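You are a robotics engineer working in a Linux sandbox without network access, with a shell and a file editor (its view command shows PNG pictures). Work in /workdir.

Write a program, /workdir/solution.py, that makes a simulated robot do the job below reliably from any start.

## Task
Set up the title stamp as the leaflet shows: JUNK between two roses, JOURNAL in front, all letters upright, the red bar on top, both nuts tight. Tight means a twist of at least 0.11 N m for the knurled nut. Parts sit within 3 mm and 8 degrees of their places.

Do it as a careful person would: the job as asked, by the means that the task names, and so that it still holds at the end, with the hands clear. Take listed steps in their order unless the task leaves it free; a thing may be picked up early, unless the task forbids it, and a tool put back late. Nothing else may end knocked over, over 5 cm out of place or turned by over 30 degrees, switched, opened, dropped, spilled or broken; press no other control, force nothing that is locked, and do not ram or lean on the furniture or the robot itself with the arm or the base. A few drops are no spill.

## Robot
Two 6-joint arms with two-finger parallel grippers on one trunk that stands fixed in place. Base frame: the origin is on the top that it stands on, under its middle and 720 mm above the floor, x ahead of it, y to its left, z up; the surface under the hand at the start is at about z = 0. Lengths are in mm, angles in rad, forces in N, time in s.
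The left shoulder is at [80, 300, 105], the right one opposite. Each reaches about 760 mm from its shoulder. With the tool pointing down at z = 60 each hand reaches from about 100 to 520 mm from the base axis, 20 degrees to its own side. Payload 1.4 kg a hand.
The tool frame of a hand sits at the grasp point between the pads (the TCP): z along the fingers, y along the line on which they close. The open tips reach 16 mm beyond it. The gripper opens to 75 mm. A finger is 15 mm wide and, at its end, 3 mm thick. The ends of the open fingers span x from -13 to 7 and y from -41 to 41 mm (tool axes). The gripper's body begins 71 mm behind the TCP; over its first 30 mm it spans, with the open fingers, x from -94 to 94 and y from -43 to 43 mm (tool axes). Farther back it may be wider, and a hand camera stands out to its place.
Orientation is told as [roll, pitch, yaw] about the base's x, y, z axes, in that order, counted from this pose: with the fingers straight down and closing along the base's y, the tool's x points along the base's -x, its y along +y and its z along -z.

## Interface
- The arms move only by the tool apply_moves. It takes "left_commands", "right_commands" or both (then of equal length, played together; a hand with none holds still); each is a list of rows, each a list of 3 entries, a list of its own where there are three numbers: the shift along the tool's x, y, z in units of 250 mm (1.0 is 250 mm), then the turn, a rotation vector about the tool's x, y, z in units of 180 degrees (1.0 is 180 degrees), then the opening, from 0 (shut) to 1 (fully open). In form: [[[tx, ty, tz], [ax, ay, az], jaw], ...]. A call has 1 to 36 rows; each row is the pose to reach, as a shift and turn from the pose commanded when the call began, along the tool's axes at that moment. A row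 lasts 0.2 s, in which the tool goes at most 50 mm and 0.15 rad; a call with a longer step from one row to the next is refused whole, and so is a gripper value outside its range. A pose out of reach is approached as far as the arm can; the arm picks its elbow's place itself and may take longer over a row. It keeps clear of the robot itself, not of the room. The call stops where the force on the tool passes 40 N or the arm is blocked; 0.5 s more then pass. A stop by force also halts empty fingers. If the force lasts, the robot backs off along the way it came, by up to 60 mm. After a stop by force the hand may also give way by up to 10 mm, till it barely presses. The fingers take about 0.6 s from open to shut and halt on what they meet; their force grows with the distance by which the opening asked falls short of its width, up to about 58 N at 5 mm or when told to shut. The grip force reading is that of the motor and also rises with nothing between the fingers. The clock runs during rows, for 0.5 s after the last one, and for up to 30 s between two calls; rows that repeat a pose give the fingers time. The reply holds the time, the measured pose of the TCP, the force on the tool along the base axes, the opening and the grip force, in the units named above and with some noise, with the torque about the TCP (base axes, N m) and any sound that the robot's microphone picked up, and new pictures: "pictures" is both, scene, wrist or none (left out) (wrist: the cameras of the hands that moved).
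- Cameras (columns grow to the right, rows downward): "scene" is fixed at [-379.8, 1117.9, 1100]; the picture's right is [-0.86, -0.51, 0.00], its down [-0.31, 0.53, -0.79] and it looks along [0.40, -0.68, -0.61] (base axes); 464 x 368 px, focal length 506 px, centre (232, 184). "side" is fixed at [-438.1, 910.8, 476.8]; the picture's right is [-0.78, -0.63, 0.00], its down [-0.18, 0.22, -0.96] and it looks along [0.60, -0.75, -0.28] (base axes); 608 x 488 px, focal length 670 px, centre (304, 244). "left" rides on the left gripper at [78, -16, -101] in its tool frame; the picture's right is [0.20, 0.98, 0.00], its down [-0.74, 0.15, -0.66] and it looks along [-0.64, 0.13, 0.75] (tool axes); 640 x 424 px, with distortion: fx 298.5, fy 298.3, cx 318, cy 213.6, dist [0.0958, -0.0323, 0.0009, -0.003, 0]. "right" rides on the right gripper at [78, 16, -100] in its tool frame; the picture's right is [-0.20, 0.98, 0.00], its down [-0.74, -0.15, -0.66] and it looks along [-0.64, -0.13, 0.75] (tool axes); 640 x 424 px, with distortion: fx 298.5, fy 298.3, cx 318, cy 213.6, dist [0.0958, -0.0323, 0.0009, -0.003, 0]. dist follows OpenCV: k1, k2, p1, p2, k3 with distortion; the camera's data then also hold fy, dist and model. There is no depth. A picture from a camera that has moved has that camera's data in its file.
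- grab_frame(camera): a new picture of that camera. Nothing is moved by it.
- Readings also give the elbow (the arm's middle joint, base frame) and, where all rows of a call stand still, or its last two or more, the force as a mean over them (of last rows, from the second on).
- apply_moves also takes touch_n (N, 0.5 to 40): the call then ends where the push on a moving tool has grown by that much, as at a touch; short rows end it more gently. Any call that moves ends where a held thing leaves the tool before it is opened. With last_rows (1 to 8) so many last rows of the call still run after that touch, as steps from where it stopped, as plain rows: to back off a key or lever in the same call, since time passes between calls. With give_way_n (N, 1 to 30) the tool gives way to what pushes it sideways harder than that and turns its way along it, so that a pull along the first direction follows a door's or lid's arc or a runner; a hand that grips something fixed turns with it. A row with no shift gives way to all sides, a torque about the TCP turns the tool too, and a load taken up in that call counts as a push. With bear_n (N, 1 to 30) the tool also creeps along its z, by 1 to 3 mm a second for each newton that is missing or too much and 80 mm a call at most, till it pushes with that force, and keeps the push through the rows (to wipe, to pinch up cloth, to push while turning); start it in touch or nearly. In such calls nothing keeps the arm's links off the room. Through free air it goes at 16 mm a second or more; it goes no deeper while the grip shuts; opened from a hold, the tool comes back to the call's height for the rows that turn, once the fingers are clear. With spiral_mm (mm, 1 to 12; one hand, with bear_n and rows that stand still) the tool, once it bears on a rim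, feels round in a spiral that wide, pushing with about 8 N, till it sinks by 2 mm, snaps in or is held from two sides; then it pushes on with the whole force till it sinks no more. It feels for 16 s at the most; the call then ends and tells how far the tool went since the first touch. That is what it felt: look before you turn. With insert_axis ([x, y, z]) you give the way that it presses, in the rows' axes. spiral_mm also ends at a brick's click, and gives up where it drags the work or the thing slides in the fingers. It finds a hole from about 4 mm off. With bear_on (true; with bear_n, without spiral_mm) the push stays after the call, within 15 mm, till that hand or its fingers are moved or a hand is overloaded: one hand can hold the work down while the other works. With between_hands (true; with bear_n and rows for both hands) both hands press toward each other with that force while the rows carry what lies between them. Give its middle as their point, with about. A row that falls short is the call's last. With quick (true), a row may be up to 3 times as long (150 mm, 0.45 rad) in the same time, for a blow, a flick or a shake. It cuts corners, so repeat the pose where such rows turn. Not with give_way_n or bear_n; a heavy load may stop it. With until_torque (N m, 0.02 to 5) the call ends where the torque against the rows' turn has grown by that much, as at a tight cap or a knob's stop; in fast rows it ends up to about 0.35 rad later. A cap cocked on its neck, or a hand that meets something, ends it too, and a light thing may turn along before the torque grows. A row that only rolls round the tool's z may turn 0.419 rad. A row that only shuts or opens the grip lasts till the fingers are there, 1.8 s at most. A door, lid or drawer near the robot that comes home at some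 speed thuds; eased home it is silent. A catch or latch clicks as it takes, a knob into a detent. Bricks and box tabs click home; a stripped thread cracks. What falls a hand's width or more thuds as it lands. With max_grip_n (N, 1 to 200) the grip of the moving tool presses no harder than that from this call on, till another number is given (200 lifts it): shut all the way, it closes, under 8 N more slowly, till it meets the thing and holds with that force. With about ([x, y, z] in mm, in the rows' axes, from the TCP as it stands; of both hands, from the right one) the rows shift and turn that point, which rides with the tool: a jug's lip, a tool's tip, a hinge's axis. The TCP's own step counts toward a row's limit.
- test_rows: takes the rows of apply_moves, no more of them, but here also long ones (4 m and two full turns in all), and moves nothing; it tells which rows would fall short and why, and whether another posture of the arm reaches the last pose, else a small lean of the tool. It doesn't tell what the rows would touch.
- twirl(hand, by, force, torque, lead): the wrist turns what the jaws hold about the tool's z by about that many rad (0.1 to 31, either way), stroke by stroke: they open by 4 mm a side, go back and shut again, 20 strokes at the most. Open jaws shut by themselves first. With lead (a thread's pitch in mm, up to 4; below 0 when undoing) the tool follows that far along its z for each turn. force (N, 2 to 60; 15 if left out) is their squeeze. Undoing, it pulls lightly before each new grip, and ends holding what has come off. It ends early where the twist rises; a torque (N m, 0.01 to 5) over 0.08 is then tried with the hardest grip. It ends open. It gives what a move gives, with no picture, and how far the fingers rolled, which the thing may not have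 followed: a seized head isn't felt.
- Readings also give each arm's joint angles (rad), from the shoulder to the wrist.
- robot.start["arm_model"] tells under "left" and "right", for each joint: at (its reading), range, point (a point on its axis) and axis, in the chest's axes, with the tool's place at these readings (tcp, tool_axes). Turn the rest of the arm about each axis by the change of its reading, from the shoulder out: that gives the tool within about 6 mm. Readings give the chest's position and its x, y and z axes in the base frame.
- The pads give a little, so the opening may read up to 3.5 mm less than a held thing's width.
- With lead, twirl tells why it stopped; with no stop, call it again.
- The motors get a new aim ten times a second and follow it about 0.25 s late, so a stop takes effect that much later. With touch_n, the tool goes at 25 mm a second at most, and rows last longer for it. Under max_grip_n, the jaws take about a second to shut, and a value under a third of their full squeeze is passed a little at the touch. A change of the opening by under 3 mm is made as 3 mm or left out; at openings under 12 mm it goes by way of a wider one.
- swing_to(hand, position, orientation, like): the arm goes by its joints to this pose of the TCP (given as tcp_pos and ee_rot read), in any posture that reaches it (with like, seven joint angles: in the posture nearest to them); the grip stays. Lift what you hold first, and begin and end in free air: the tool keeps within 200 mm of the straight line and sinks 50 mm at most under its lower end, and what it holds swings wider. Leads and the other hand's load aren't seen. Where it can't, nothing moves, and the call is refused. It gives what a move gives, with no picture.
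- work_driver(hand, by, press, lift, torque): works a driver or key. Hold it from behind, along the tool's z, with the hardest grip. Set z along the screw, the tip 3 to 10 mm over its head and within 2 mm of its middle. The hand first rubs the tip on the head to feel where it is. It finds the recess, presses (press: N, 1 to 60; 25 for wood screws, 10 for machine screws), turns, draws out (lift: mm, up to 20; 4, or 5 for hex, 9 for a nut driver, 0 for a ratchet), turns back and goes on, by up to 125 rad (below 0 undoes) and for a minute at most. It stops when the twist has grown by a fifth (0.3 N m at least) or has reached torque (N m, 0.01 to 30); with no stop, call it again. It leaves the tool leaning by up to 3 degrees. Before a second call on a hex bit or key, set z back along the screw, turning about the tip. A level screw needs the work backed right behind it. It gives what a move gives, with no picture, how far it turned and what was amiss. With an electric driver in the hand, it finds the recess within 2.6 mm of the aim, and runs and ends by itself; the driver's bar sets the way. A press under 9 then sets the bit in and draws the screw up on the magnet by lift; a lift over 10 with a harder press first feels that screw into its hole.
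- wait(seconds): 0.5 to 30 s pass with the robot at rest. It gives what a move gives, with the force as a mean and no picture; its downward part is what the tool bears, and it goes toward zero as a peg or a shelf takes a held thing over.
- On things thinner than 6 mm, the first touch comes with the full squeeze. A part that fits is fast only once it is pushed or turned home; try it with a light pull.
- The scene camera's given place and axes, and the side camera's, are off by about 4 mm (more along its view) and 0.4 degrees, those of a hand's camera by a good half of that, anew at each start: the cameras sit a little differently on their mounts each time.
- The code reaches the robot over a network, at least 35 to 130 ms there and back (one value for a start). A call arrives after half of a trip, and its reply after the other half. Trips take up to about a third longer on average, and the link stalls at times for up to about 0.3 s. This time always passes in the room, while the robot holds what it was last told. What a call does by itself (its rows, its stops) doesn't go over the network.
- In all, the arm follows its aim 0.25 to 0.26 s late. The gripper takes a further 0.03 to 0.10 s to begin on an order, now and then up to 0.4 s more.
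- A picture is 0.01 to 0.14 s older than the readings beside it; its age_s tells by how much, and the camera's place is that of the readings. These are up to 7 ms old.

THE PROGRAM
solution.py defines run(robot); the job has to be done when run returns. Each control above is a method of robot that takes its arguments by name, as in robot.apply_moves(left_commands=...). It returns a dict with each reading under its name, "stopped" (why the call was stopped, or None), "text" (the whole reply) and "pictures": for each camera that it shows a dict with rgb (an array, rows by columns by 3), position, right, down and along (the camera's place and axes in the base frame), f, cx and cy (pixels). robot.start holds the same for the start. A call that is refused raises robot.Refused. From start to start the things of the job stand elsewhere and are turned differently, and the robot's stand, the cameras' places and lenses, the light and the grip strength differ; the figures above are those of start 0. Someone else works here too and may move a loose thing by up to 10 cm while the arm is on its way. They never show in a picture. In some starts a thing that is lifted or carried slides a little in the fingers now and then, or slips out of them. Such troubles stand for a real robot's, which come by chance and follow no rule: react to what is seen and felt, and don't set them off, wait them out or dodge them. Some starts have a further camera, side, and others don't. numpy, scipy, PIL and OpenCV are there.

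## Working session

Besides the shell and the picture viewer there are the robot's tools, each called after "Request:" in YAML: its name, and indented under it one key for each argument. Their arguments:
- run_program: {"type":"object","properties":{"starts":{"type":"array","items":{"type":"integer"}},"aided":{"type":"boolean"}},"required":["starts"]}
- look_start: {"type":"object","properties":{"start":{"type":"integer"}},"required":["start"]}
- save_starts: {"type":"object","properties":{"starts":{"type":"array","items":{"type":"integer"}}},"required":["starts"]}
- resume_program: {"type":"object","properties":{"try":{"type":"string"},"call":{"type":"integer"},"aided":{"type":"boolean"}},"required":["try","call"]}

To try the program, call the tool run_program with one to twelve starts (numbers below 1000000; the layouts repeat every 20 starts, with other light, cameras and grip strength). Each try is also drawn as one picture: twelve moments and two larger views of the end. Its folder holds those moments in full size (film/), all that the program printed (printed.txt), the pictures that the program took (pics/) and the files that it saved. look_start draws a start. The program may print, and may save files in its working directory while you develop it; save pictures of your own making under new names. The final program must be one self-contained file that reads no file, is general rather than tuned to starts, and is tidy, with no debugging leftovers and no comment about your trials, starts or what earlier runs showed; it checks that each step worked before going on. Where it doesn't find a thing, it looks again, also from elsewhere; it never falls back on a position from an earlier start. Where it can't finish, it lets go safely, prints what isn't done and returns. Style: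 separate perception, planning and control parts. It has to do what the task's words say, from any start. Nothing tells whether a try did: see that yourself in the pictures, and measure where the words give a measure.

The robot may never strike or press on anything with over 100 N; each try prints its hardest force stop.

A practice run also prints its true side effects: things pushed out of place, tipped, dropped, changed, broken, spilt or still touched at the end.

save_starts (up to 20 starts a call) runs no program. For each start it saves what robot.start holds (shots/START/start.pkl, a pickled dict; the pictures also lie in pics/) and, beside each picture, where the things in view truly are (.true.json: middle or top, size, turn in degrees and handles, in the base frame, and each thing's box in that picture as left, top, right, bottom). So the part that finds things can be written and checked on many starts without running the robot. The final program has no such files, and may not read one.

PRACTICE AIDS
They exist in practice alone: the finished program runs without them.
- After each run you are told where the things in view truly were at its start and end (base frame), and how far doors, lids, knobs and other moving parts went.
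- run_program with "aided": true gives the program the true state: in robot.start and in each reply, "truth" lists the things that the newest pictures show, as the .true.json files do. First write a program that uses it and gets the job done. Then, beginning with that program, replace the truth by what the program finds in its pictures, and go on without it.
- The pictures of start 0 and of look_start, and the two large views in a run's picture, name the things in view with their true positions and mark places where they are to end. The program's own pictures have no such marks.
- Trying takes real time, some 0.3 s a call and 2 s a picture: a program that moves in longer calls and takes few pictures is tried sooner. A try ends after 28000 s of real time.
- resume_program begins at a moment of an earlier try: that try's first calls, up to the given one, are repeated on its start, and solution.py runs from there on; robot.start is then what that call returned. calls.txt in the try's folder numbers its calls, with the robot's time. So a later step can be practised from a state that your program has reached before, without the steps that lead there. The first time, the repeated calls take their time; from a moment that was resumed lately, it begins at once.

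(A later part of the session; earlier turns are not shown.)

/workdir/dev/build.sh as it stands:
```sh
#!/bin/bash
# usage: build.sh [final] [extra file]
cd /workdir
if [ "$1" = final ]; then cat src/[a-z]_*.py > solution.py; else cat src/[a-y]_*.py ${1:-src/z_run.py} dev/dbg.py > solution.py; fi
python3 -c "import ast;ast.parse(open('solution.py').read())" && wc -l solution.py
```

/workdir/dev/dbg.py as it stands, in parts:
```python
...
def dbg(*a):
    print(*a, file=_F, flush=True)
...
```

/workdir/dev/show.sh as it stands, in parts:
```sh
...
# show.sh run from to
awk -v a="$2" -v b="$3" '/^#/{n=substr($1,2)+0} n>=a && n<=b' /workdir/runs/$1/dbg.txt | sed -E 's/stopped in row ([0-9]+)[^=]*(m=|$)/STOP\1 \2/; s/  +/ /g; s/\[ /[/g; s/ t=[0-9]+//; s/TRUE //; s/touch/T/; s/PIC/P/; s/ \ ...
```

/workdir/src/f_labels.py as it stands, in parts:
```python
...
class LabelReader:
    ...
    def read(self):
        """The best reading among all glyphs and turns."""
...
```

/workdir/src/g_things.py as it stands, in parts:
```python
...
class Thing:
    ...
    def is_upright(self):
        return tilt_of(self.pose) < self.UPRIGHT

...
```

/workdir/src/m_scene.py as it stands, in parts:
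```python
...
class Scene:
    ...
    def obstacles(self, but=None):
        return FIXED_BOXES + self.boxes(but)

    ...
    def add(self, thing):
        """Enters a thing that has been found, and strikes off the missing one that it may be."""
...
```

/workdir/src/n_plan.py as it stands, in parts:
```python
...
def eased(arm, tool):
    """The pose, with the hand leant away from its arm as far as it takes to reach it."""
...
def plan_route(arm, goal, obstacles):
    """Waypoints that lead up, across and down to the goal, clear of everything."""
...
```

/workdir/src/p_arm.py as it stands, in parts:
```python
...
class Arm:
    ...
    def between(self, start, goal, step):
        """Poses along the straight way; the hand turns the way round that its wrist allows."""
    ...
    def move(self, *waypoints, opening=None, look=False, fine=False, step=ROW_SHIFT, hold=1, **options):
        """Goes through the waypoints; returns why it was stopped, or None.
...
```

```bash
cd /workdir; cat > exp/rec.py <<'E'
exec(open('/workdir/src/z_run.py').read())
# the whole job, with drops made on purpose to test the recovery
import zlib
DROPS = dict(stamps=2, bar=0.6, nut=0.8)
_Job = Job
class Job(_Job):
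    def __init__(self, robot):
        super().__init__(robot)
        rng = np.random.default_rng(zlib.crc32(robot.start['pictures']['left']['rgb'].tobytes()))
        hands = self.hands; count = collections.Counter()
        due = {(Stamp, int(i)) for i in rng.choice(14, DROPS['stamps'], replace=False)}
        if rng.random() < DROPS['bar']: due.add((Bar, 0))
        if rng.random() < DROPS['nut']: due.add((Nut, int(rng.integers(2))))
        travel, transfer = hands.travel, hands.transfer; state = {}
        def my_transfer(plan):
            kind = type(plan.thing); state['drop'] = False
            if plan.thing.is_upright():
                state['drop'] = (kind, count[kind]) in due; count[kind] += 1
            transfer(plan)
        def my_travel(arm, goal, opening=None):
            if arm.load and state.get('drop'):
                state['drop'] = False
                way, start = [], arm.tool
                for g in plan_route(arm, goal, self.scene.obstacles(but=arm.load)):
                    way += arm.between(start, g, 8); start = g
                k = int(rng.integers(len(way))); dbg(f'NOTE DROP {arm.load} at {way[k][:3, 3]}')
                arm.move(eased(arm, way[k])); arm.move(opening=arm.span + 3.5); arm.move(opening=0, hold=2)
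            travel(arm, goal, opening)
        hands.travel, hands.transfer = my_travel, my_transfer
E
dev/build.sh exp/rec.py
```

```text
2257 solution.py
```

Request:
run_program:
  starts: [17,19,21,22,24,25,28,31,32,34,36,26]
  aided: true

```text
start 17: the program ran to its end; ended at 10575 s after 3332 calls; force stops 0; side effects: none; picture: runs/021_start17/film.png
truly, at the start (base frame, mm): rose stamp middle [310.0, 325.0, 27.0], turned -90.0 degrees; letter j stamp middle [250.0, 325.0, 27.0], turned -90.0 degrees; letter u stamp middle [250.0, -265.0, 27.0], turned 0.0 degrees; letter n stamp middle [250.0, 225.0, 27.0], turned 0.0 degrees; letter k stamp middle [310.0, -265.0, 27.0], turned -90.0 degrees; rose stamp middle [250.0, -165.0, 27.0], turned -180.0 degrees; letter j stamp middle [250.0, -215.0, 27.0], turned -90.0 degrees; letter o stamp middle [250.0, 275.0, 27.0], turned -90.0 degrees; letter u stamp middle [310.0, 175.0, 27.0], turned -180.0 degrees; letter r stamp middle [310.0, -115.0, 27.0], turned -90.0 degrees; letter n stamp middle [310.0, 275.0, 27.0], turned 0.0 degrees; letter a stamp middle [250.0, 175.0, 27.0], turned -90.0 degrees; letter l stamp middle [310.0, -165.0, 27.0], turned -90.0 degrees; pressure bar middle [385.0, 30.0, 31.0], turned -90.0 degrees; knurled nut middle [362.0, 201.0, 12.0], turned -138.0 degrees; knurled nut middle [380.0, -126.0, 12.0], turned -90.0 degrees
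truly, at the end (base frame, mm): rose stamp middle [296.0, 78.0, 27.0], turned 90.0 degrees; letter j stamp middle [254.0, 87.0, 27.0], turned -90.0 degrees; letter u stamp middle [296.0, 40.0, 27.0], turned -90.0 degrees; letter n stamp middle [296.0, 21.0, 27.0], turned -90.0 degrees; letter k stamp middle [296.0, 1.0, 27.0], turned -90.0 degrees; rose stamp middle [296.0, -18.0, 27.0], turned -90.0 degrees; letter j stamp middle [296.0, 58.0, 27.0], turned -90.0 degrees; letter o stamp middle [254.0, 69.0, 27.0], turned -90.0 degrees; letter u stamp middle [254.0, 49.0, 27.0], turned -90.0 degrees; letter r stamp middle [361.0, -46.0, 23.0], turned 0.0 degrees; letter n stamp middle [254.0, 11.0, 27.0], turned -90.0 degrees; letter a stamp middle [254.0, -8.0, 27.0], turned -90.0 degrees; letter l stamp middle [254.0, -27.0, 27.0], turned -90.0 degrees; pressure bar middle [385.0, 30.0, 31.0], turned -90.0 degrees; knurled nut middle [419.0, 264.0, 12.0], turned -117.0 degrees; knurled nut middle [380.0, -126.0, 12.0], turned -90.0 degrees
Not done: stamp R (it wasn't found); the bar; the nuts

start 19: the program ran to its end; ended at 907 s after 526 calls; force stops 0; side effects: none; picture: runs/021_start19/film.png
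truly, at the start (base frame, mm): rose stamp middle [310.0, 275.0, 27.0], turned -90.0 degrees; letter j stamp middle [250.0, 275.0, 27.0], turned -90.0 degrees; letter u stamp middle [250.0, -315.0, 27.0], turned 0.0 degrees; letter n stamp middle [250.0, 175.0, 27.0], turned 0.0 degrees; letter k stamp middle [310.0, -315.0, 27.0], turned -90.0 degrees; rose stamp middle [250.0, -215.0, 27.0], turned -180.0 degrees; letter j stamp middle [250.0, -265.0, 27.0], turned -90.0 degrees; letter o stamp middle [250.0, 225.0, 27.0], turned -90.0 degrees; letter u stamp middle [310.0, 125.0, 27.0], turned -180.0 degrees; letter r stamp middle [310.0, -165.0, 27.0], turned -90.0 degrees; letter n stamp middle [310.0, 225.0, 27.0], turned 0.0 degrees; letter a stamp middle [250.0, 125.0, 27.0], turned -90.0 degrees; letter l stamp middle [310.0, -215.0, 27.0], turned -90.0 degrees; pressure bar middle [385.0, -20.0, 31.0], turned -90.0 degrees; knurled nut middle [370.0, 148.0, 12.0], turned -104.0 degrees; knurled nut middle [361.0, -158.0, 12.0], turned -2.0 degrees
truly, at the end (base frame, mm): rose stamp middle [296.0, 27.0, 27.0], turned 180.0 degrees; letter j stamp middle [254.0, 36.0, 27.0], turned -90.0 degrees; letter u stamp middle [296.0, -11.0, 27.0], turned -90.0 degrees; letter n stamp middle [296.0, -30.0, 27.0], turned -90.0 degrees; letter k stamp middle [296.0, -49.0, 27.0], turned -90.0 degrees; rose stamp middle [296.0, -68.0, 27.0], turned 180.0 degrees; letter j stamp middle [296.0, 8.0, 27.0], turned -90.0 degrees; letter o stamp middle [254.0, 18.0, 27.0], turned -90.0 degrees; letter u stamp middle [254.0, -2.0, 27.0], turned -90.0 degrees; letter r stamp middle [254.0, -21.0, 27.0], turned -90.0 degrees; letter n stamp middle [254.0, -39.0, 27.0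], turned -90.0 degrees; letter l stamp middle [254.0, -78.0, 27.0], turned -90.0 degrees; pressure bar middle [275.0, -21.0, 65.0], turned -90.0 degrees; knurled nut middle [276.0, 61.0, 59.0], turned -132.0 degrees; knurled nut middle [276.0, -103.0, 59.0], turned 32.0 degrees; letter m stamp middle [310.0, -265.0, 27.0], turned 180.0 degrees
The title stamp is set up.

start 21: the program ran to its end; ended at 3630 s after 1307 calls; force stops 0; side effects: none; picture: runs/021_start21/film.png
truly, at the start (base frame, mm): rose stamp middle [310.0, 325.0, 27.0], turned -90.0 degrees; letter j stamp middle [250.0, 325.0, 27.0], turned -90.0 degrees; letter u stamp middle [250.0, -265.0, 27.0], turned 0.0 degrees; letter n stamp middle [250.0, 225.0, 27.0], turned 0.0 degrees; letter k stamp middle [310.0, -265.0, 27.0], turned -90.0 degrees; rose stamp middle [250.0, -165.0, 27.0], turned -180.0 degrees; letter j stamp middle [250.0, -215.0, 27.0], turned -90.0 degrees; letter o stamp middle [250.0, 275.0, 27.0], turned -90.0 degrees; letter u stamp middle [310.0, 175.0, 27.0], turned -180.0 degrees; letter r stamp middle [310.0, -115.0, 27.0], turned -90.0 degrees; letter n stamp middle [310.0, 275.0, 27.0], turned 0.0 degrees; letter a stamp middle [250.0, 175.0, 27.0], turned -90.0 degrees; letter l stamp middle [310.0, -165.0, 27.0], turned -90.0 degrees; pressure bar middle [385.0, 30.0, 31.0], turned -90.0 degrees; knurled nut middle [380.0, 186.0, 12.0], turned -90.0 degrees; knurled nut middle [380.0, -126.0, 12.0], turned -90.0 degrees
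truly, at the end (base frame, mm): rose stamp middle [296.0, 78.0, 27.0], turned -90.0 degrees; letter j stamp middle [254.0, 87.0, 27.0], turned -90.0 degrees; letter u stamp middle [296.0, 40.0, 27.0], turned -90.0 degrees; letter n stamp middle [297.0, 20.0, 27.0], turned -90.0 degrees; letter k stamp middle [296.0, 1.0, 27.0], turned -90.0 degrees; rose stamp middle [296.0, -18.0, 27.0], turned -90.0 degrees; letter j stamp middle [296.0, 59.0, 27.0], turned -90.0 degrees; letter o stamp middle [254.0, 68.0, 27.0], turned -90.0 degrees; letter u stamp middle [254.0, 49.0, 27.0], turned -90.0 degrees; letter r stamp middle [254.0, 30.0, 27.0], turned -90.0 degrees; letter n stamp middle [254.0, 11.0, 27.0], turned -90.0 degrees; letter a stamp middle [254.0, -8.0, 27.0], turned -90.0 degrees; letter l stamp middle [254.0, -27.0, 27.0], turned -90.0 degrees; pressure bar middle [302.0, 29.0, 65.0], turned -92.0 degrees; knurled nut middle [380.0, 186.0, 12.0], turned -90.0 degrees; knurled nut middle [380.0, -126.0, 12.0], turned -90.0 degrees
Not done: the bar (it wasn't found); the nuts

start 22: the program ran to its end; ended at 802 s after 417 calls; force stops 0; side effects: none; picture: runs/021_start22/film.png
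truly, at the start (base frame, mm): rose stamp middle [310.0, 275.0, 27.0], turned -90.0 degrees; letter j stamp middle [250.0, 275.0, 27.0], turned -90.0 degrees; letter u stamp middle [250.0, -315.0, 27.0], turned 0.0 degrees; letter n stamp middle [250.0, 175.0, 27.0], turned 0.0 degrees; letter k stamp middle [310.0, -315.0, 27.0], turned -90.0 degrees; rose stamp middle [250.0, -215.0, 27.0], turned -180.0 degrees; letter j stamp middle [250.0, -265.0, 27.0], turned -90.0 degrees; letter o stamp middle [250.0, 225.0, 27.0], turned -90.0 degrees; letter u stamp middle [310.0, 125.0, 27.0], turned -180.0 degrees; letter r stamp middle [310.0, -165.0, 27.0], turned -90.0 degrees; letter n stamp middle [310.0, 225.0, 27.0], turned 0.0 degrees; letter a stamp middle [250.0, 125.0, 27.0], turned -90.0 degrees; letter l stamp middle [310.0, -215.0, 27.0], turned -90.0 degrees; pressure bar middle [385.0, -20.0, 31.0], turned -90.0 degrees; knurled nut middle [372.0, 118.0, 12.0], turned -57.0 degrees; knurled nut middle [380.0, -176.0, 12.0], turned -90.0 degrees
truly, at the end (base frame, mm): rose stamp middle [296.0, 27.0, 27.0], turned 180.0 degrees; letter j stamp middle [296.0, 9.0, 27.0], turned -90.0 degrees; letter u stamp middle [254.0, -1.0, 27.0], turned -90.0 degrees; letter n stamp middle [296.0, -29.0, 27.0], turned -90.0 degrees; letter k stamp middle [296.0, -49.0, 27.0], turned -90.0 degrees; rose stamp middle [296.0, -67.0, 27.0], turned 180.0 degrees; letter j stamp middle [254.0, 37.0, 27.0], turned -90.0 degrees; letter o stamp middle [254.0, 18.0, 27.0], turned -90.0 degrees; letter u stamp middle [296.0, -11.0, 27.0], turned -90.0 degrees; letter r stamp middle [254.0, -20.0, 27.0], turned -90.0 degrees; letter n stamp middle [254.0, -39.0, 27.0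], turned -90.0 degrees; letter a stamp middle [254.0, -58.0, 27.0], turned -90.0 degrees; letter l stamp middle [254.0, -77.0, 27.0], turned -90.0 degrees; pressure bar middle [275.0, -20.0, 65.0], turned -90.0 degrees; knurled nut middle [311.0, 92.0, 12.0], turned -99.0 degrees; knurled nut middle [276.0, 62.0, 59.0], turned 3.0 degrees
Not done: the right nut (no grasp was found for it)

start 24: the program ran to its end; ended at 876 s after 471 calls; force stops 0; side effects: none; picture: runs/021_start24/film.png
truly, at the start (base frame, mm): rose stamp middle [310.0, 275.0, 27.0], turned -90.0 degrees; letter j stamp middle [250.0, 275.0, 27.0], turned -90.0 degrees; letter u stamp middle [250.0, -315.0, 27.0], turned 0.0 degrees; letter n stamp middle [250.0, 175.0, 27.0], turned 0.0 degrees; letter k stamp middle [310.0, -315.0, 27.0], turned -90.0 degrees; rose stamp middle [250.0, -215.0, 27.0], turned -180.0 degrees; letter j stamp middle [250.0, -265.0, 27.0], turned -90.0 degrees; letter o stamp middle [250.0, 225.0, 27.0], turned -90.0 degrees; letter u stamp middle [310.0, 125.0, 27.0], turned -180.0 degrees; letter r stamp middle [310.0, -165.0, 27.0], turned -90.0 degrees; letter n stamp middle [310.0, 225.0, 27.0], turned 0.0 degrees; letter a stamp middle [250.0, 125.0, 27.0], turned -90.0 degrees; letter l stamp middle [310.0, -215.0, 27.0], turned -90.0 degrees; pressure bar middle [385.0, -20.0, 31.0], turned -90.0 degrees; knurled nut middle [383.0, 122.0, 12.0], turned 96.0 degrees; knurled nut middle [380.0, -176.0, 12.0], turned -90.0 degrees
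truly, at the end (base frame, mm): rose stamp middle [296.0, 28.0, 27.0], turned 180.0 degrees; letter j stamp middle [254.0, 37.0, 27.0], turned -90.0 degrees; letter u stamp middle [296.0, -10.0, 27.0], turned -90.0 degrees; letter n stamp middle [296.0, -29.0, 27.0], turned -90.0 degrees; letter k stamp middle [296.0, -48.0, 27.0], turned -90.0 degrees; rose stamp middle [296.0, -67.0, 27.0], turned -90.0 degrees; letter j stamp middle [296.0, 9.0, 27.0], turned -90.0 degrees; letter o stamp middle [254.0, 19.0, 27.0], turned -90.0 degrees; letter u stamp middle [254.0, -1.0, 27.0], turned -90.0 degrees; letter r stamp middle [254.0, -20.0, 27.0], turned -90.0 degrees; letter n stamp middle [254.0, -39.0, 27.0], turned -90.0 degrees; letter a stamp middle [254.0, -57.0, 27.0], turned -90.0 degrees; letter l stamp middle [254.0, -77.0, 27.0], turned -90.0 degrees; pressure bar middle [276.0, -19.0, 65.0], turned -90.0 degrees; knurled nut middle [276.0, 63.0, 59.0], turned 30.0 degrees; knurled nut middle [275.0, -101.0, 59.0], turned -58.0 degrees
The title stamp is set up.

start 25: the program did not end by itself; ended at 10171 s after 3190 calls; force stops 0; side effects: none; picture: runs/021_start25/film.png
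truly, at the start (base frame, mm): rose stamp middle [310.0, 275.0, 27.0], turned -90.0 degrees; letter j stamp middle [250.0, 275.0, 27.0], turned -90.0 degrees; letter u stamp middle [250.0, -315.0, 27.0], turned 0.0 degrees; letter n stamp middle [250.0, 175.0, 27.0], turned 0.0 degrees; letter k stamp middle [310.0, -315.0, 27.0], turned -90.0 degrees; rose stamp middle [250.0, -215.0, 27.0], turned -180.0 degrees; letter j stamp middle [250.0, -265.0, 27.0], turned -90.0 degrees; letter o stamp middle [250.0, 225.0, 27.0], turned -90.0 degrees; letter u stamp middle [310.0, 125.0, 27.0], turned -180.0 degrees; letter r stamp middle [310.0, -165.0, 27.0], turned -90.0 degrees; letter n stamp middle [310.0, 225.0, 27.0], turned 0.0 degrees; letter a stamp middle [250.0, 125.0, 27.0], turned -90.0 degrees; letter l stamp middle [310.0, -215.0, 27.0], turned -90.0 degrees; pressure bar middle [399.0, -112.0, 23.0], turned 60.0 degrees; knurled nut middle [383.0, 126.0, 12.0], turned -176.0 degrees; knurled nut middle [396.0, -187.0, 12.0], turned -179.0 degrees
truly, at the end (base frame, mm): rose stamp middle [296.0, 28.0, 27.0], turned 180.0 degrees; letter j stamp middle [296.0, 9.0, 27.0], turned -90.0 degrees; letter u stamp middle [254.0, -1.0, 27.0], turned -90.0 degrees; letter n stamp middle [254.0, -39.0, 27.0], turned -90.0 degrees; letter k stamp middle [296.0, -49.0, 27.0], turned -90.0 degrees; rose stamp middle [296.0, -68.0, 27.0], turned -90.0 degrees; letter j stamp middle [254.0, 37.0, 27.0], turned -91.0 degrees; letter o stamp middle [388.0, 251.0, 13.0], turned 59.0 degrees; letter u stamp middle [296.0, -11.0, 27.0], turned -90.0 degrees; letter r stamp middle [254.0, -20.0, 27.0], turned -90.0 degrees; letter n stamp middle [296.0, -29.0,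 27.0], turned -90.0 degrees; letter a stamp middle [254.0, -58.0, 27.0], turned -90.0 degrees; letter l stamp middle [254.0, -77.0, 27.0], turned -90.0 degrees; pressure bar middle [399.0, -112.0, 23.0], turned 60.0 degrees; knurled nut middle [383.0, 126.0, 12.0], turned -176.0 degrees; knurled nut middle [396.0, -187.0, 12.0], turned -179.0 degrees
Not done: stamp O (it wasn't found); the bar; the nuts

start 28: the program ran to its end; ended at 1129 s after 589 calls; force stops 0; side effects: none; picture: runs/021_start28/film.png
truly, at the start (base frame, mm): rose stamp middle [310.0, 325.0, 27.0], turned -90.0 degrees; letter j stamp middle [271.0, 345.0, 27.0], turned -48.0 degrees; letter u stamp middle [250.0, -265.0, 27.0], turned 0.0 degrees; letter n stamp middle [250.0, 225.0, 27.0], turned 0.0 degrees; letter k stamp middle [310.0, -265.0, 27.0], turned -90.0 degrees; rose stamp middle [250.0, -165.0, 27.0], turned -180.0 degrees; letter j stamp middle [250.0, -215.0, 27.0], turned -90.0 degrees; letter o stamp middle [250.0, 275.0, 27.0], turned -90.0 degrees; letter r stamp middle [310.0, -115.0, 27.0], turned -90.0 degrees; letter n stamp middle [310.0, 275.0, 27.0], turned 0.0 degrees; letter a stamp middle [250.0, 175.0, 27.0], turned -90.0 degrees; letter l stamp middle [310.0, -165.0, 27.0], turned -90.0 degrees; pressure bar middle [386.0, 58.0, 31.0], turned -95.0 degrees; knurled nut middle [380.0, 186.0, 12.0], turned -90.0 degrees; knurled nut middle [366.0, -118.0, 12.0], turned 110.0 degrees; letter e stamp middle [310.0, 225.0, 27.0], turned -90.0 degrees
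truly, at the end (base frame, mm): rose stamp middle [296.0, 77.0, 27.0], turned -90.0 degrees; letter j stamp middle [254.0, 87.0, 27.0], turned -90.0 degrees; letter u stamp middle [296.0, 39.0, 27.0], turned -90.0 degrees; letter n stamp middle [296.0, 20.0, 27.0], turned -90.0 degrees; letter k stamp middle [296.0, 1.0, 27.0], turned -90.0 degrees; rose stamp middle [296.0, -18.0, 27.0], turned -90.0 degrees; letter j stamp middle [296.0, 58.0, 27.0], turned -90.0 degrees; letter o stamp middle [254.0, 68.0, 27.0], turned -90.0 degrees; letter u stamp middle [254.0, 49.0, 27.0], turned -90.0 degrees; letter r stamp middle [254.0, 30.0, 27.0], turned -90.0 degrees; letter n stamp middle [254.0, 11.0, 27.0], turned -90.0 degrees; letter l stamp middle [254.0, -27.0, 27.0], turned -90.0 degrees; pressure bar middle [275.0, 30.0, 65.0], turned -90.0 degrees; knurled nut middle [276.0, 111.0, 59.0], turned -120.0 degrees; knurled nut middle [275.0, -53.0, 59.0], turned 88.0 degrees; letter m stamp middle [310.0, -215.0, 27.0], turned -180.0 degrees
The title stamp is set up.

start 31: the program ran to its end; ended at 3683 s after 1304 calls; force stops 0; side effects: none; picture: runs/021_start31/film.png
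truly, at the start (base frame, mm): rose stamp middle [310.0, 275.0, 27.0], turned -90.0 degrees; letter j stamp middle [250.0, 275.0, 27.0], turned -90.0 degrees; letter u stamp middle [250.0, -315.0, 27.0], turned 0.0 degrees; letter n stamp middle [250.0, 175.0, 27.0], turned 0.0 degrees; letter k stamp middle [310.0, -315.0, 27.0], turned -90.0 degrees; rose stamp middle [250.0, -215.0, 27.0], turned -180.0 degrees; letter j stamp middle [250.0, -265.0, 27.0], turned -90.0 degrees; letter o stamp middle [250.0, 225.0, 27.0], turned -90.0 degrees; letter u stamp middle [310.0, 125.0, 27.0], turned -180.0 degrees; letter r stamp middle [310.0, -165.0, 27.0], turned -90.0 degrees; letter n stamp middle [310.0, 225.0, 27.0], turned 0.0 degrees; letter a stamp middle [250.0, 125.0, 27.0], turned -90.0 degrees; letter l stamp middle [310.0, -215.0, 27.0], turned -90.0 degrees; pressure bar middle [385.0, -20.0, 31.0], turned -90.0 degrees; knurled nut middle [390.0, 125.0, 12.0], turned -1.0 degrees; knurled nut middle [380.0, -176.0, 12.0], turned -90.0 degrees
truly, at the end (base frame, mm): rose stamp middle [297.0, 27.0, 27.0], turned -180.0 degrees; letter j stamp middle [297.0, 8.0, 27.0], turned -90.0 degrees; letter u stamp middle [255.0, -1.0, 27.0], turned -90.0 degrees; letter n stamp middle [297.0, -30.0, 27.0], turned -90.0 degrees; letter k stamp middle [297.0, -49.0, 27.0], turned -90.0 degrees; rose stamp middle [297.0, -68.0, 27.0], turned -180.0 degrees; letter j stamp middle [255.0, 37.0, 27.0], turned -90.0 degrees; letter o stamp middle [255.0, 18.0, 27.0], turned -90.0 degrees; letter u stamp middle [297.0, -11.0, 27.0], turned -90.0 degrees; letter r stamp middle [255.0, -20.0, 27.0], turned -90.0 degrees; letter n stamp middle [255.0, -39.0, 27.0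], turned -90.0 degrees; letter l stamp middle [255.0, -77.0, 27.0], turned -90.0 degrees; pressure bar middle [275.0, -20.0, 65.0], turned -90.0 degrees; knurled nut middle [276.0, 61.0, 59.0], turned 5.0 degrees; knurled nut middle [276.0, -103.0, 59.0], turned -89.0 degrees; letter m stamp middle [310.0, -265.0, 27.0], turned -180.0 degrees
The title stamp is set up.

start 32: the program ran to its end; ended at 4916 s after 1770 calls; force stops 0; side effects: none; picture: runs/021_start32/film.png
truly, at the start (base frame, mm): rose stamp middle [260.0, 325.0, 27.0], turned -90.0 degrees; letter j stamp middle [200.0, 325.0, 27.0], turned -90.0 degrees; letter u stamp middle [180.0, -285.0, 27.0], turned -53.0 degrees; letter n stamp middle [200.0, 225.0, 27.0], turned 0.0 degrees; letter k stamp middle [260.0, -265.0, 27.0], turned -90.0 degrees; rose stamp middle [200.0, -165.0, 27.0], turned -180.0 degrees; letter j stamp middle [200.0, -215.0, 27.0], turned -90.0 degrees; letter o stamp middle [200.0, 275.0, 27.0], turned -90.0 degrees; letter u stamp middle [260.0, 175.0, 27.0], turned -180.0 degrees; letter r stamp middle [260.0, -115.0, 27.0], turned -90.0 degrees; letter n stamp middle [260.0, 275.0, 27.0], turned 0.0 degrees; letter a stamp middle [200.0, 175.0, 27.0], turned -90.0 degrees; letter l stamp middle [260.0, -165.0, 27.0], turned -90.0 degrees; pressure bar middle [335.0, 30.0, 31.0], turned -90.0 degrees; knurled nut middle [330.0, 186.0, 12.0], turned -90.0 degrees; knurled nut middle [330.0, -126.0, 12.0], turned -90.0 degrees
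truly, at the end (base frame, mm): rose stamp middle [246.0, 78.0, 27.0], turned 180.0 degrees; letter j stamp middle [204.0, 87.0, 27.0], turned -90.0 degrees; letter u stamp middle [246.0, 39.0, 27.0], turned -90.0 degrees; letter n stamp middle [204.0, 11.0, 27.0], turned -90.0 degrees; letter k stamp middle [246.0, 1.0, 27.0], turned -90.0 degrees; rose stamp middle [246.0, -18.0, 27.0], turned -90.0 degrees; letter j stamp middle [246.0, 58.0, 27.0], turned -90.0 degrees; letter o stamp middle [204.0, 68.0, 27.0], turned -90.0 degrees; letter u stamp middle [204.0, 49.0, 27.0], turned -90.0 degrees; letter n stamp middle [245.0, 21.0, 27.0], turned -90.0 degrees; letter a stamp middle [203.0, -8.0, 27.0], turned -90.0 degrees; letter l stamp middle [203.0, -27.0, 27.0], turned -90.0 degrees; pressure bar middle [224.0, 29.0, 65.0], turned -90.0 degrees; knurled nut middle [225.0, 112.0, 59.0], turned -135.0 degrees; knurled nut middle [416.0, -116.0, 11.0], turned 48.0 degrees; letter m stamp middle [260.0, -215.0, 27.0], turned -180.0 degrees
Not done: the right nut (it wasn't found)

start 34: the program ran to its end; ended at 944 s after 567 calls; force stops 0; side effects: none; picture: runs/021_start34/film.png
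truly, at the start (base frame, mm): rose stamp middle [260.0, 325.0, 27.0], turned -90.0 degrees; letter j stamp middle [200.0, 325.0, 27.0], turned -90.0 degrees; letter u stamp middle [200.0, -265.0, 27.0], turned 0.0 degrees; letter n stamp middle [200.0, 225.0, 27.0], turned 0.0 degrees; letter k stamp middle [260.0, -265.0, 27.0], turned -90.0 degrees; rose stamp middle [200.0, -165.0, 27.0], turned -180.0 degrees; letter j stamp middle [200.0, -215.0, 27.0], turned -90.0 degrees; letter o stamp middle [200.0, 275.0, 27.0], turned -90.0 degrees; letter u stamp middle [260.0, 175.0, 27.0], turned -180.0 degrees; letter r stamp middle [260.0, -115.0, 27.0], turned -90.0 degrees; letter n stamp middle [260.0, 275.0, 27.0], turned 0.0 degrees; letter a stamp middle [200.0, 175.0, 27.0], turned -90.0 degrees; letter l stamp middle [260.0, -165.0, 27.0], turned -90.0 degrees; pressure bar middle [359.0, 33.0, 29.0], turned -98.0 degrees; knurled nut middle [330.0, 186.0, 12.0], turned -90.0 degrees; knurled nut middle [331.0, -107.0, 12.0], turned -19.0 degrees
truly, at the end (base frame, mm): rose stamp middle [246.0, 77.0, 27.0], turned -180.0 degrees; letter j stamp middle [246.0, 58.0, 27.0], turned -90.0 degrees; letter u stamp middle [246.0, 39.0, 27.0], turned -90.0 degrees; letter k stamp middle [246.0, 1.0, 27.0], turned -90.0 degrees; rose stamp middle [246.0, -18.0, 27.0], turned -90.0 degrees; letter j stamp middle [204.0, 87.0, 27.0], turned -90.0 degrees; letter o stamp middle [204.0, 68.0, 27.0], turned -90.0 degrees; letter u stamp middle [204.0, 49.0, 27.0], turned -90.0 degrees; letter r stamp middle [204.0, 30.0, 27.0], turned -90.0 degrees; letter n stamp middle [246.0, 20.0, 27.0], turned -90.0 degrees; letter l stamp middle [204.0, -27.0, 27.0],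 turned -90.0 degrees; pressure bar middle [224.0, 29.0, 65.0], turned -90.0 degrees; knurled nut middle [225.0, 111.0, 59.0], turned -122.0 degrees; knurled nut middle [224.0, -53.0, 59.0], turned 3.0 degrees; letter m stamp middle [260.0, -215.0, 27.0], turned 180.0 degrees; letter e stamp middle [260.0, 225.0, 27.0], turned -90.0 degrees
The title stamp is set up.

start 36: the program ran to its end; ended at 13497 s after 4150 calls; force stops 0; side effects: none; picture: runs/021_start36/film.png
truly, at the start (base frame, mm): rose stamp middle [310.0, 275.0, 27.0], turned -90.0 degrees; letter j stamp middle [250.0, 275.0, 27.0], turned -90.0 degrees; letter u stamp middle [250.0, -315.0, 27.0], turned 0.0 degrees; letter n stamp middle [250.0, 175.0, 27.0], turned 0.0 degrees; letter k stamp middle [310.0, -315.0, 27.0], turned -90.0 degrees; rose stamp middle [250.0, -215.0, 27.0], turned -180.0 degrees; letter j stamp middle [250.0, -265.0, 27.0], turned -90.0 degrees; letter o stamp middle [250.0, 225.0, 27.0], turned -90.0 degrees; letter u stamp middle [310.0, 125.0, 27.0], turned -180.0 degrees; letter r stamp middle [310.0, -165.0, 27.0], turned -90.0 degrees; letter n stamp middle [310.0, 225.0, 27.0], turned 0.0 degrees; letter a stamp middle [250.0, 125.0, 27.0], turned -90.0 degrees; letter l stamp middle [310.0, -215.0, 27.0], turned -90.0 degrees; pressure bar middle [363.0, -6.0, 29.0], turned -83.0 degrees; knurled nut middle [380.0, 136.0, 12.0], turned -90.0 degrees; knurled nut middle [362.0, -156.0, 12.0], turned -104.0 degrees
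truly, at the end (base frame, mm): rose stamp middle [296.0, 28.0, 27.0], turned -180.0 degrees; letter j stamp middle [254.0, 37.0, 27.0], turned -90.0 degrees; letter u stamp middle [296.0, -11.0, 27.0], turned -90.0 degrees; letter n stamp middle [255.0, -77.0, 27.0], turned 0.0 degrees; letter k stamp middle [296.0, -49.0, 27.0], turned -90.0 degrees; rose stamp middle [296.0, -68.0, 27.0], turned -90.0 degrees; letter j stamp middle [296.0, 8.0, 27.0], turned -89.0 degrees; letter o stamp middle [254.0, 18.0, 27.0], turned -90.0 degrees; letter u stamp middle [254.0, -1.0, 27.0], turned -90.0 degrees; letter r stamp middle [254.0, -20.0, 27.0], turned -89.0 degrees; letter n stamp middle [297.0, -30.0, 27.0], turned -90.0 degrees; letter a stamp middle [254.0, -58.0, 27.0], turned -90.0 degrees; letter l stamp middle [204.0, -78.0, 27.0], turned -90.0 degrees; pressure bar middle [360.0, -6.0, 29.0], turned -84.0 degrees; knurled nut middle [384.0, 137.0, 12.0], turned -88.0 degrees; knurled nut middle [362.0, -156.0, 12.0], turned -104.0 degrees
Not done: stamp N (it wasn't found); stamp L (something is in the way of the stamp L); the bar; the nuts

start 26: the program ran to its end; ended at 1182 s after 590 calls; force stops 0; side effects: none; picture: runs/021_start26/film.png
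truly, at the start (base frame, mm): rose stamp middle [310.0, 175.0, 27.0], turned -90.0 degrees; letter j stamp middle [250.0, 175.0, 27.0], turned -90.0 degrees; letter u stamp middle [250.0, -415.0, 27.0], turned 0.0 degrees; letter n stamp middle [250.0, 75.0, 27.0], turned 0.0 degrees; letter k stamp middle [310.0, -415.0, 27.0], turned -90.0 degrees; rose stamp middle [250.0, -315.0, 27.0], turned -180.0 degrees; letter j stamp middle [250.0, -365.0, 27.0], turned -90.0 degrees; letter o stamp middle [250.0, 125.0, 27.0], turned -90.0 degrees; letter u stamp middle [310.0, 25.0, 27.0], turned -180.0 degrees; letter r stamp middle [310.0, -265.0, 27.0], turned -90.0 degrees; letter n stamp middle [310.0, 125.0, 27.0], turned 0.0 degrees; letter a stamp middle [250.0, 25.0, 27.0], turned -90.0 degrees; letter l stamp middle [310.0, -315.0, 27.0], turned -90.0 degrees; pressure bar middle [385.0, -120.0, 31.0], turned -90.0 degrees; knurled nut middle [360.0, 19.0, 12.0], turned -15.0 degrees; knurled nut middle [380.0, -276.0, 12.0], turned -90.0 degrees
truly, at the end (base frame, mm): rose stamp middle [296.0, -73.0, 27.0], turned -180.0 degrees; letter j stamp middle [296.0, -92.0, 27.0], turned -90.0 degrees; letter u stamp middle [254.0, -101.0, 27.0], turned -90.0 degrees; letter n stamp middle [254.0, -139.0, 27.0], turned -90.0 degrees; letter k stamp middle [296.0, -149.0, 27.0], turned -90.0 degrees; rose stamp middle [296.0, -168.0, 27.0], turned -90.0 degrees; letter j stamp middle [254.0, -63.0, 27.0], turned -90.0 degrees; letter o stamp middle [254.0, -82.0, 27.0], turned -90.0 degrees; letter u stamp middle [296.0, -111.0, 27.0], turned -90.0 degrees; letter r stamp middle [254.0, -120.0, 27.0], turned -90.0 degrees; letter n stamp middle [297.0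, -130.0, 27.0], turned -90.0 degrees; letter a stamp middle [254.0, -158.0, 27.0], turned -90.0 degrees; letter l stamp middle [254.0, -177.0, 27.0], turned -90.0 degrees; pressure bar middle [275.0, -121.0, 65.0], turned -90.0 degrees; knurled nut middle [276.0, -203.0, 59.0], turned 13.0 degrees; knurled nut middle [276.0, -39.0, 59.0], turned -34.0 degrees
The title stamp is set up.
```

```bash
cd /workdir; ls runs | tail -14; for s in 17 19 21 22 24 25 28 31 32 34 36 26; do echo "== $s $(tail -1 runs/021_start$s/dbg.txt | cut -c1-60)"; awk '/^#/{n=$1} /^(SETBACK|NOTE|Traceback)/{print "  " n, $0}' runs/021_start$s/dbg.txt | sed -E 's/  +/ /g; s/\[ /[/g' | cut -c1-125 | uniq -f1 | head -16; done
```

```text
020_start7
020_start9
021_start17
021_start19
021_start21
021_start22
021_start24
021_start25
021_start26
021_start28
021_start31
021_start32
021_start34
021_start36
== 17 END wall 9260 cpu 1670
 #17 NOTE DROP rose stamp at [22. 148.1 102.4]
 #21 SETBACK the rose stamp slipped out
 #29 NOTE found stamp at [11.5 117.7 13.2] tilt 89 missing 1>0 TRUE d=[0.5 0.3 -0.2] tilt 90 vs 89
 #42 NOTE found stamp at [112.9 270.8 13.2] tilt 90 missing 1>0 TRUE d=[0.1 0.2 -0.2] tilt 90 vs 90
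 #55 NOTE found rose stamp at [110.6 271.7 27. ] tilt 0 missing 1>0 TRUE d=[-0.6 0.3 0. ] tilt 0 vs 0
 #223 NOTE DROP stamp R at [13. -92.4 121.9]
 #227 SETBACK the stamp R slipped out
 #259 NOTE found stamp A at [-45.8 145.1 21. ] tilt 0 missing 1>1 TRUE d=[11.8 -0.1 6. ] tilt 34 vs 0
 #267 NOTE found stamp E at [34.9 195. 27. ] tilt 0 missing 1>1 TRUE -
 #499 SETBACK it wasn't found
 #1195 SETBACK the stamp A isn't where it was
 #1315 SETBACK the hand missed the stamp A
 #1321 NOTE found stamp at [-42.1 145.9 21.2] tilt 114 missing 1>0 TRUE d=[0.1 0.1 -0.2] tilt 115 vs 114
 #1336 NOTE found stamp at [113.8 269.1 13.1] tilt 89 missing 1>0 TRUE d=[0.2 -0.1 -0.1] tilt 90 vs 89
 #1342 SETBACK the hand can't get at the stamp
 #1450 NOTE found stamp A at [112.5 273. 27. ] tilt 0 missing 1>0 TRUE d=[0.5 1. 0. ] tilt 0 vs 0
== 19 END wall 1132 cpu 64
 #121 NOTE DROP rose stamp at [20.7 -52.1 122.7]
 #125 SETBACK the rose stamp slipped out
 #130 NOTE found rose stamp at [20.5 -47.5 27. ] tilt 0 missing 1>0 TRUE d=[0.5 0.5 0. ] tilt 0 vs 0
 #161 NOTE DROP stamp U at [-70. 33.7 79.2]
 #165 SETBACK the stamp U slipped out
 #172 NOTE found stamp at [-66.1 59.5 12.8] tilt 90 missing 1>0 TRUE d=[0.1 0.5 0.2] tilt 90 vs 90
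 #187 NOTE found stamp at [116. 238.3 12.8] tilt 91 missing 1>0 TRUE d=[-0. -0.3 0.2] tilt 90 vs 91
 #199 NOTE found stamp U at [115.2 273.8 27. ] tilt 0 missing 1>0 TRUE d=[-0.2 0.2 0. ] tilt 0 vs 0
 #288 NOTE DROP pressure bar at [109.7 1.4 90.2]
 #292 SETBACK the pressure bar slipped out
 #297 NOTE found pressure bar at [112.8 1.9 40.7] tilt 1 missing 1>0 TRUE d=[0.1 0.1 -0.2] tilt 0 vs 1
 #323 SETBACK the knurled nut slipped out
 #328 NOTE found knurled nut at [96.1 166.6 11.5] tilt 0 missing 1>0 TRUE d=[-0.1 0.4 0.5] tilt 0 vs 0
== 21 END wall 2963 cpu 356
 #49 NOTE DROP stamp U at [-67.3 -53.4 102.9]
 #53 SETBACK the stamp U slipped out
 #66 NOTE found stamp at [-59.8 -81.7 13.2] tilt 89 missing 1>0 TRUE d=[-0.2 -0.3 -0.2] tilt 90 vs 89
 #80 NOTE found stamp at [112.2 -269.2 12.8] tilt 88 missing 1>0 TRUE d=[-0.2 0.2 0.2] tilt 90 vs 88
 #94 NOTE found stamp U at [109.6 -270.6 27. ] tilt 0 missing 1>0 TRUE d=[0.4 0.6 0. ] tilt 0 vs 0
 #220 NOTE DROP stamp R at [-6.7 -41.7 122.7]
 #224 SETBACK the stamp R slipped out
 #238 NOTE found stamp at [-70.2 -66.1 13.3] tilt 91 missing 1>0 TRUE d=[0.2 0.1 -0.3] tilt 90 vs 91
 #256 NOTE found stamp R at [112.4 271. 27. ] tilt 0 missing 1>0 TRUE d=[0.6 0. 0. ] tilt 0 vs 0
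 #326 NOTE DROP pressure bar at [4.7 -0. 106.5]
 #330 SETBACK the pressure bar slipped out
 #623 SETBACK it wasn't found
== 22 END wall 927 cpu 79
 #77 NOTE DROP stamp N at [20.8 -8.1 115.5]
 #81 SETBACK the stamp N slipped out
 #87 NOTE found stamp N at [20.9 -9.3 27. ] tilt 0 missing 1>0 TRUE d=[0.1 0.3 0. ] tilt 0 vs 0
 #162 NOTE DROP stamp R at [19.4 -105.2 120.9]
 #166 SETBACK the stamp R slipped out
 #174 NOTE found stamp at [4.9 -117.9 16.8] tilt 102 missing 1>0 TRUE d=[0.1 -0.1 0.2] tilt 101 vs 102
 #186 NOTE found stamp at [113.7 -269.7 12.9] tilt 90 missing 1>0 TRUE d=[0.3 -0.3 0.1] tilt 90 vs 90
 #201 NOTE found stamp at [114.6 -299.1 12.9] tilt 90 missing 1>0 TRUE d=[-0.6 0.1 0.1] tilt 90 vs 90
 #217 NOTE found stamp R at [110.6 -270.8 27. ] tilt 0 missing 1>0 TRUE d=[-0.6 -0.2 0. ] tilt 0 vs 0
 #271 NOTE DROP pressure bar at [93.6 -0.5 91.4]
 #275 SETBACK the pressure bar slipped out
 #280 NOTE found pressure bar at [98.1 -0.1 40.2] tilt 1 missing 1>0 TRUE d=[-1. 0.1 0.3] tilt 0 vs 1
 #305 NOTE DROP knurled nut at [32.4 100.8 96.6]
 #309 SETBACK the knurled nut slipped out
 #314 NOTE found knurled nut at [36.1 112.2 11.5] tilt 0 missing 1>0 TRUE d=[-0.1 -0.2 0.5] tilt 0 vs 0
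 #402 SETBACK no grasp was found for it
== 24 END wall 1003 cpu 55
 #36 NOTE DROP stamp J at [5.7 -70.8 123. ]
 #40 SETBACK the stamp J slipped out
 #46 NOTE found stamp J at [3.2 -64.8 43. ] tilt 0 missing 1>0 TRUE d=[0.8 -0.2 0. ] tilt 0 vs 0
 #189 NOTE DROP stamp R at [-21.3 -5.4 121.7]
 #193 SETBACK the stamp R slipped out
 #198 NOTE found stamp R at [-21.5 -0.5 27. ] tilt 0 missing 1>0 TRUE d=[0.5 0.5 0. ] tilt 0 vs 0
 #248 NOTE DROP pressure bar at [28.1 -0.3 103.7]
 #252 SETBACK the pressure bar slipped out
 #260 NOTE found pressure bar at [71.5 -2.1 18.9] tilt 116 missing 1>0 TRUE d=[0. 0.2 0. ] tilt 117 vs 116
 #272 NOTE found pressure bar at [113.7 -299.6 17.8] tilt 102 missing 1>0 TRUE d=[-0.4 0.6 0.2] tilt 102 vs 102
 #287 NOTE found pressure bar at [101. -260.7 36.2] tilt 18 missing 1>0 TRUE d=[-0.4 -0.7 -0.2] tilt 18 vs 18
 #381 NOTE DROP knurled nut at [105.3 -155.4 67.1]
 #385 SETBACK the knurled nut slipped out
 #390 NOTE found knurled nut at [103.6 -155.6 11.5] tilt 0 missing 1>0 TRUE d=[1.4 -0.4 0.5] tilt 0 vs 0
== 25 END wall 8351 cpu 1387
 #126 NOTE DROP stamp O at [-22.8 223.6 102.8]
 #130 SETBACK the stamp O slipped out
 #159 NOTE found stamp at [-49.2 232.4 18.9] tilt 106 missing 1>0 TRUE d=[0.2 -0.4 0.1] tilt 106 vs 106
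 #442 SETBACK it wasn't found
 #1189 NOTE DROP stamp A at [-22.1 4.7 103.6]
 #1355 SETBACK it wasn't found
== 28 END wall 1328 cpu 103
 #103 NOTE DROP stamp K at [33.3 -228.7 101.8]
 #107 SETBACK the stamp K slipped out
 #138 NOTE found stamp K at [32.7 -222.4 36. ] tilt 0 missing 1>0 TRUE d=[0.3 0.4 0. ] tilt 0 vs 0
 #171 NOTE DROP stamp J at [-18. 126.7 104.6]
 #175 SETBACK the stamp J slipped out
 #183 NOTE found stamp at [20.6 117.3 13.2] tilt 90 missing 1>0 TRUE d=[0.4 -0.3 -0.2] tilt 90 vs 90
 #195 NOTE found stamp at [114.1 269.9 12.7] tilt 91 missing 1>0 TRUE d=[-0.1 0.1 0.3] tilt 90 vs 91
 #200 SETBACK the hand can't get at the stamp
 #243 NOTE found stamp J at [113. 271.6 27. ] tilt 0 missing 1>0 TRUE d=[-0. 0.4 0. ] tilt 0 vs 0
 #362 NOTE DROP pressure bar at [34.6 9. 102.7]
 #366 SETBACK the pressure bar slipped out
 #374 NOTE found pressure bar at [72.4 8.8 18.6] tilt 115 missing 1>0 TRUE d=[0.2 0.6 0.3] tilt 116 vs 115
 #387 NOTE found pressure bar at [113.9 298.6 18. ] tilt 102 missing 1>0 TRUE d=[-0.6 0.3 0. ] tilt 102 vs 102
 #399 NOTE found pressure bar at [84.1 299.8 32.3] tilt 2 missing 1>0 TRUE d=[-0.8 0.2 0.2] tilt 0 vs 2
 #508 SETBACK the knurled nut isn't where it was
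 #513 NOTE found knurled nut at [128.6 -83. 11.5] tilt 0 missing 1>0 TRUE d=[0.4 0. 0.5] tilt 0 vs 0
== 31 END wall 4232 cpu 930
 #84 SETBACK the stamp U isn't where it was
 #98 NOTE found stamp J at [-45. -244.7 27. ] tilt 0 missing 1>1 TRUE d=[20. -0.3 0. ] tilt 0 vs 0
 #98 NOTE found rose stamp at [-44.8 -194.9 27. ] tilt 0 missing 1>1 TRUE d=[19.8 -0.1 0. ] tilt 0 vs 0
 #123 NOTE found stamp S at [-44.8 -145. 27. ] tilt 0 missing 1>1 TRUE -
 #278 SETBACK the rose stamp isn't where it was
 #401 SETBACK the stamp J isn't where it was
 #542 NOTE DROP stamp U at [-52.1 -250.2 103.6]
 #546 SETBACK the stamp U slipped out
 #622 NOTE found stamp at [-92. -258.8 12.8] tilt 88 missing 1>0 TRUE d=[20. -0.2 0.2] tilt 90 vs 88
 #639 NOTE found stamp at [116.8 -269.7 12.6] tilt 90 missing 1>0 TRUE d=[19.2 -0.3 0.4] tilt 90 vs 90
 #654 NOTE found stamp U at [119.3 -277.7 27. ] tilt 0 missing 1>0 TRUE d=[19.7 -0.3 0. ] tilt 0 vs 0
 #669 SETBACK the stamp R isn't where it was
 #784 NOTE found stamp R at [34.9 -145.1 27. ] tilt 0 missing 1>0 TRUE d=[0.1 0.1 0. ] tilt 0 vs 0
 #785 SETBACK the stamp R isn't where it was
 #790 NOTE found stamp R at [34.8 -145.1 27. ] tilt 0 missing 1>0 TRUE d=[0.2 0.1 0. ] tilt 0 vs 0
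 #791 SETBACK the stamp R isn't where it was
== 32 END wall 4573 cpu 919
 #178 NOTE DROP stamp U at [-70. -85.2 93.8]
 #182 SETBACK the stamp U slipped out
 #200 NOTE found stamp at [-63.6 -48.5 12.9] tilt 91 missing 1>0 TRUE d=[-0.4 0.5 0.1] tilt 90 vs 91
 #214 NOTE found stamp at [115.5 -270.9 12.5] tilt 91 missing 1>0 TRUE d=[-0.5 -0.1 0.5] tilt 90 vs 91
 #219 SETBACK the hand can't get at the stamp
 #235 NOTE found stamp at [115. -263.7 12.3] tilt 91 missing 1>0 TRUE d=[0. -0.3 0.7] tilt 90 vs 91
 #252 NOTE found stamp U at [115.6 268.5 27. ] tilt 0 missing 1>0 TRUE d=[0.4 0.5 0. ] tilt 0 vs 0
 #362 NOTE DROP stamp U at [-60.9 -61.3 103.5]
 #366 SETBACK the stamp U slipped out
 #455 NOTE found stamp at [-134.6 -64.6 7.2] tilt 91 missing 1>0 TRUE d=[0.6 -0.4 -0.2] tilt 90 vs 91
 #475 NOTE found stamp at [115.6 -268. 12.6] tilt 91 missing 1>0 TRUE d=[-0.6 0. 0.4] tilt 90 vs 91
 #488 NOTE found stamp U at [113.4 -272.9 27. ] tilt 0 missing 1>0 TRUE d=[-0.4 -0.1 0. ] tilt 0 vs 0
 #560 NOTE DROP pressure bar at [26.7 0. 102.9]
 #564 SETBACK the pressure bar slipped out
 #572 NOTE found pressure bar at [69.5 0.5 18.8] tilt 123 missing 1>0 TRUE d=[-0.6 -0.2 -0. ] tilt 124 vs 123
 #584 NOTE found pressure bar at [114.9 298.9 18. ] tilt 102 missing 1>0 TRUE d=[-0.6 0.1 -0. ] tilt 102 vs 102
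== 34 END wall 1113 cpu 77
 #37 NOTE DROP stamp J at [10.6 -39.8 121.8]
 #41 SETBACK the stamp J slipped out
 #51 NOTE found stamp at [25. -68.1 28.8] tilt 89 missing 1>0 TRUE d=[-0. 0.1 0.2] tilt 90 vs 89
 #64 NOTE found stamp J at [113.6 -272.1 27. ] tilt 0 missing 1>0 TRUE d=[0.4 0.1 0. ] tilt 0 vs 0
 #187 NOTE DROP stamp N at [23.6 47.5 103.8]
 #191 SETBACK the stamp N slipped out
 #196 NOTE found stamp at [46.3 -15.7 12.9] tilt 89 missing 1>0 TRUE d=[0.7 -0.3 0.1] tilt 90 vs 89
 #209 NOTE found stamp at [116.7 270.4 12.6] tilt 89 missing 1>0 TRUE d=[-0.7 0.6 0.4] tilt 90 vs 89
 #225 NOTE found stamp N at [109.8 271.8 27. ] tilt 0 missing 1>0 TRUE d=[0.2 0.2 0. ] tilt 0 vs 0
 #372 NOTE DROP pressure bar at [112.4 2.1 98. ]
 #376 SETBACK the pressure bar slipped out
 #384 NOTE found pressure bar at [105.5 2.9 40.4] tilt 0 missing 1>0 TRUE d=[-0.5 0.1 0.1] tilt 0 vs 0
== 36 END wall 13966 cpu 3269
 #100 NOTE DROP stamp N at [-24.5 179.1 121.6]
 #104 SETBACK the stamp N slipped out
 #160 NOTE found stamp N at [-20. 179.4 36. ] tilt 0 missing 1>0 TRUE d=[-0. 0.6 0. ] tilt 0 vs 0
 #160 NOTE found stamp E at [35. 195. 27.] tilt 0 missing 0>0 TRUE -
 #212 NOTE DROP stamp J at [-24.6 226.1 116.4]
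 #216 SETBACK the stamp J slipped out
 #253 NOTE found stamp at [-63.8 216.7 13. ] tilt 89 missing 1>0 TRUE d=[-0.2 0.3 0. ] tilt 90 vs 89
 #265 NOTE found stamp J at [110.2 271.4 27. ] tilt 0 missing 1>0 TRUE d=[-0.2 0.6 0. ] tilt 0 vs 0
 #334 SETBACK the stamp N isn't where it was
 #594 SETBACK it wasn't found
 #1288 SETBACK the stamp A doesn't sit right
 #1339 NOTE found stamp at [-24.7 131.8 22. ] tilt 90 missing 1>0 TRUE d=[-0.3 0.2 0. ] tilt 90 vs 90
 #1352 NOTE found stamp at [117.1 269.6 12.9] tilt 90 missing 1>0 TRUE d=[-1.1 0.4 0.1] tilt 90 vs 90
 #1364 NOTE found stamp A at [105.1 270.3 27. ] tilt 0 missing 1>0 TRUE d=[-0.1 0.7 0. ] tilt 0 vs 0
 #1388 SETBACK something is in the way of the stamp A
 #1400 NOTE found stamp A at [-70.6 -28.8 27. ] tilt 0 missing 1>0 TRUE d=[-0.4 -0.2 0. ] tilt 0 vs 0
== 26 END wall 1408 cpu 96
 #73 NOTE DROP stamp N at [31.3 235.4 101.8]
 #77 SETBACK the stamp N slipped out
 #131 NOTE found stamp at [31.4 263. 21.6] tilt 91 missing 1>0 TRUE d=[-0.4 -0. 0.4] tilt 90 vs 91
 #143 NOTE found stamp N at [112.9 271.8 27. ] tilt 0 missing 1>0 TRUE d=[0.1 0.2 0. ] tilt 0 vs 0
 #242 NOTE DROP stamp R at [35.5 -149.8 120.9]
 #246 SETBACK the stamp R slipped out
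 #255 NOTE found stamp at [18.3 -147.5 21.3] tilt 116 missing 1>0 TRUE d=[-0.3 -0.5 -0.3] tilt 116 vs 116
 #267 NOTE found stamp at [114.1 -269.6 13. ] tilt 90 missing 1>0 TRUE d=[-0.1 -0.4 -0. ] tilt 90 vs 90
 #281 NOTE found stamp R at [114. -272.3 27. ] tilt 0 missing 1>0 TRUE d=[-0. 0.3 0. ] tilt 0 vs 0
 #484 NOTE DROP knurled nut at [26. -15.7 104.1]
 #488 SETBACK the knurled nut slipped out
 #493 NOTE found knurled nut at [77.4 -15.3 11.5] tilt 0 missing 1>0 TRUE d=[-0.4 0.3 0.5] tilt 0 vs 0
```

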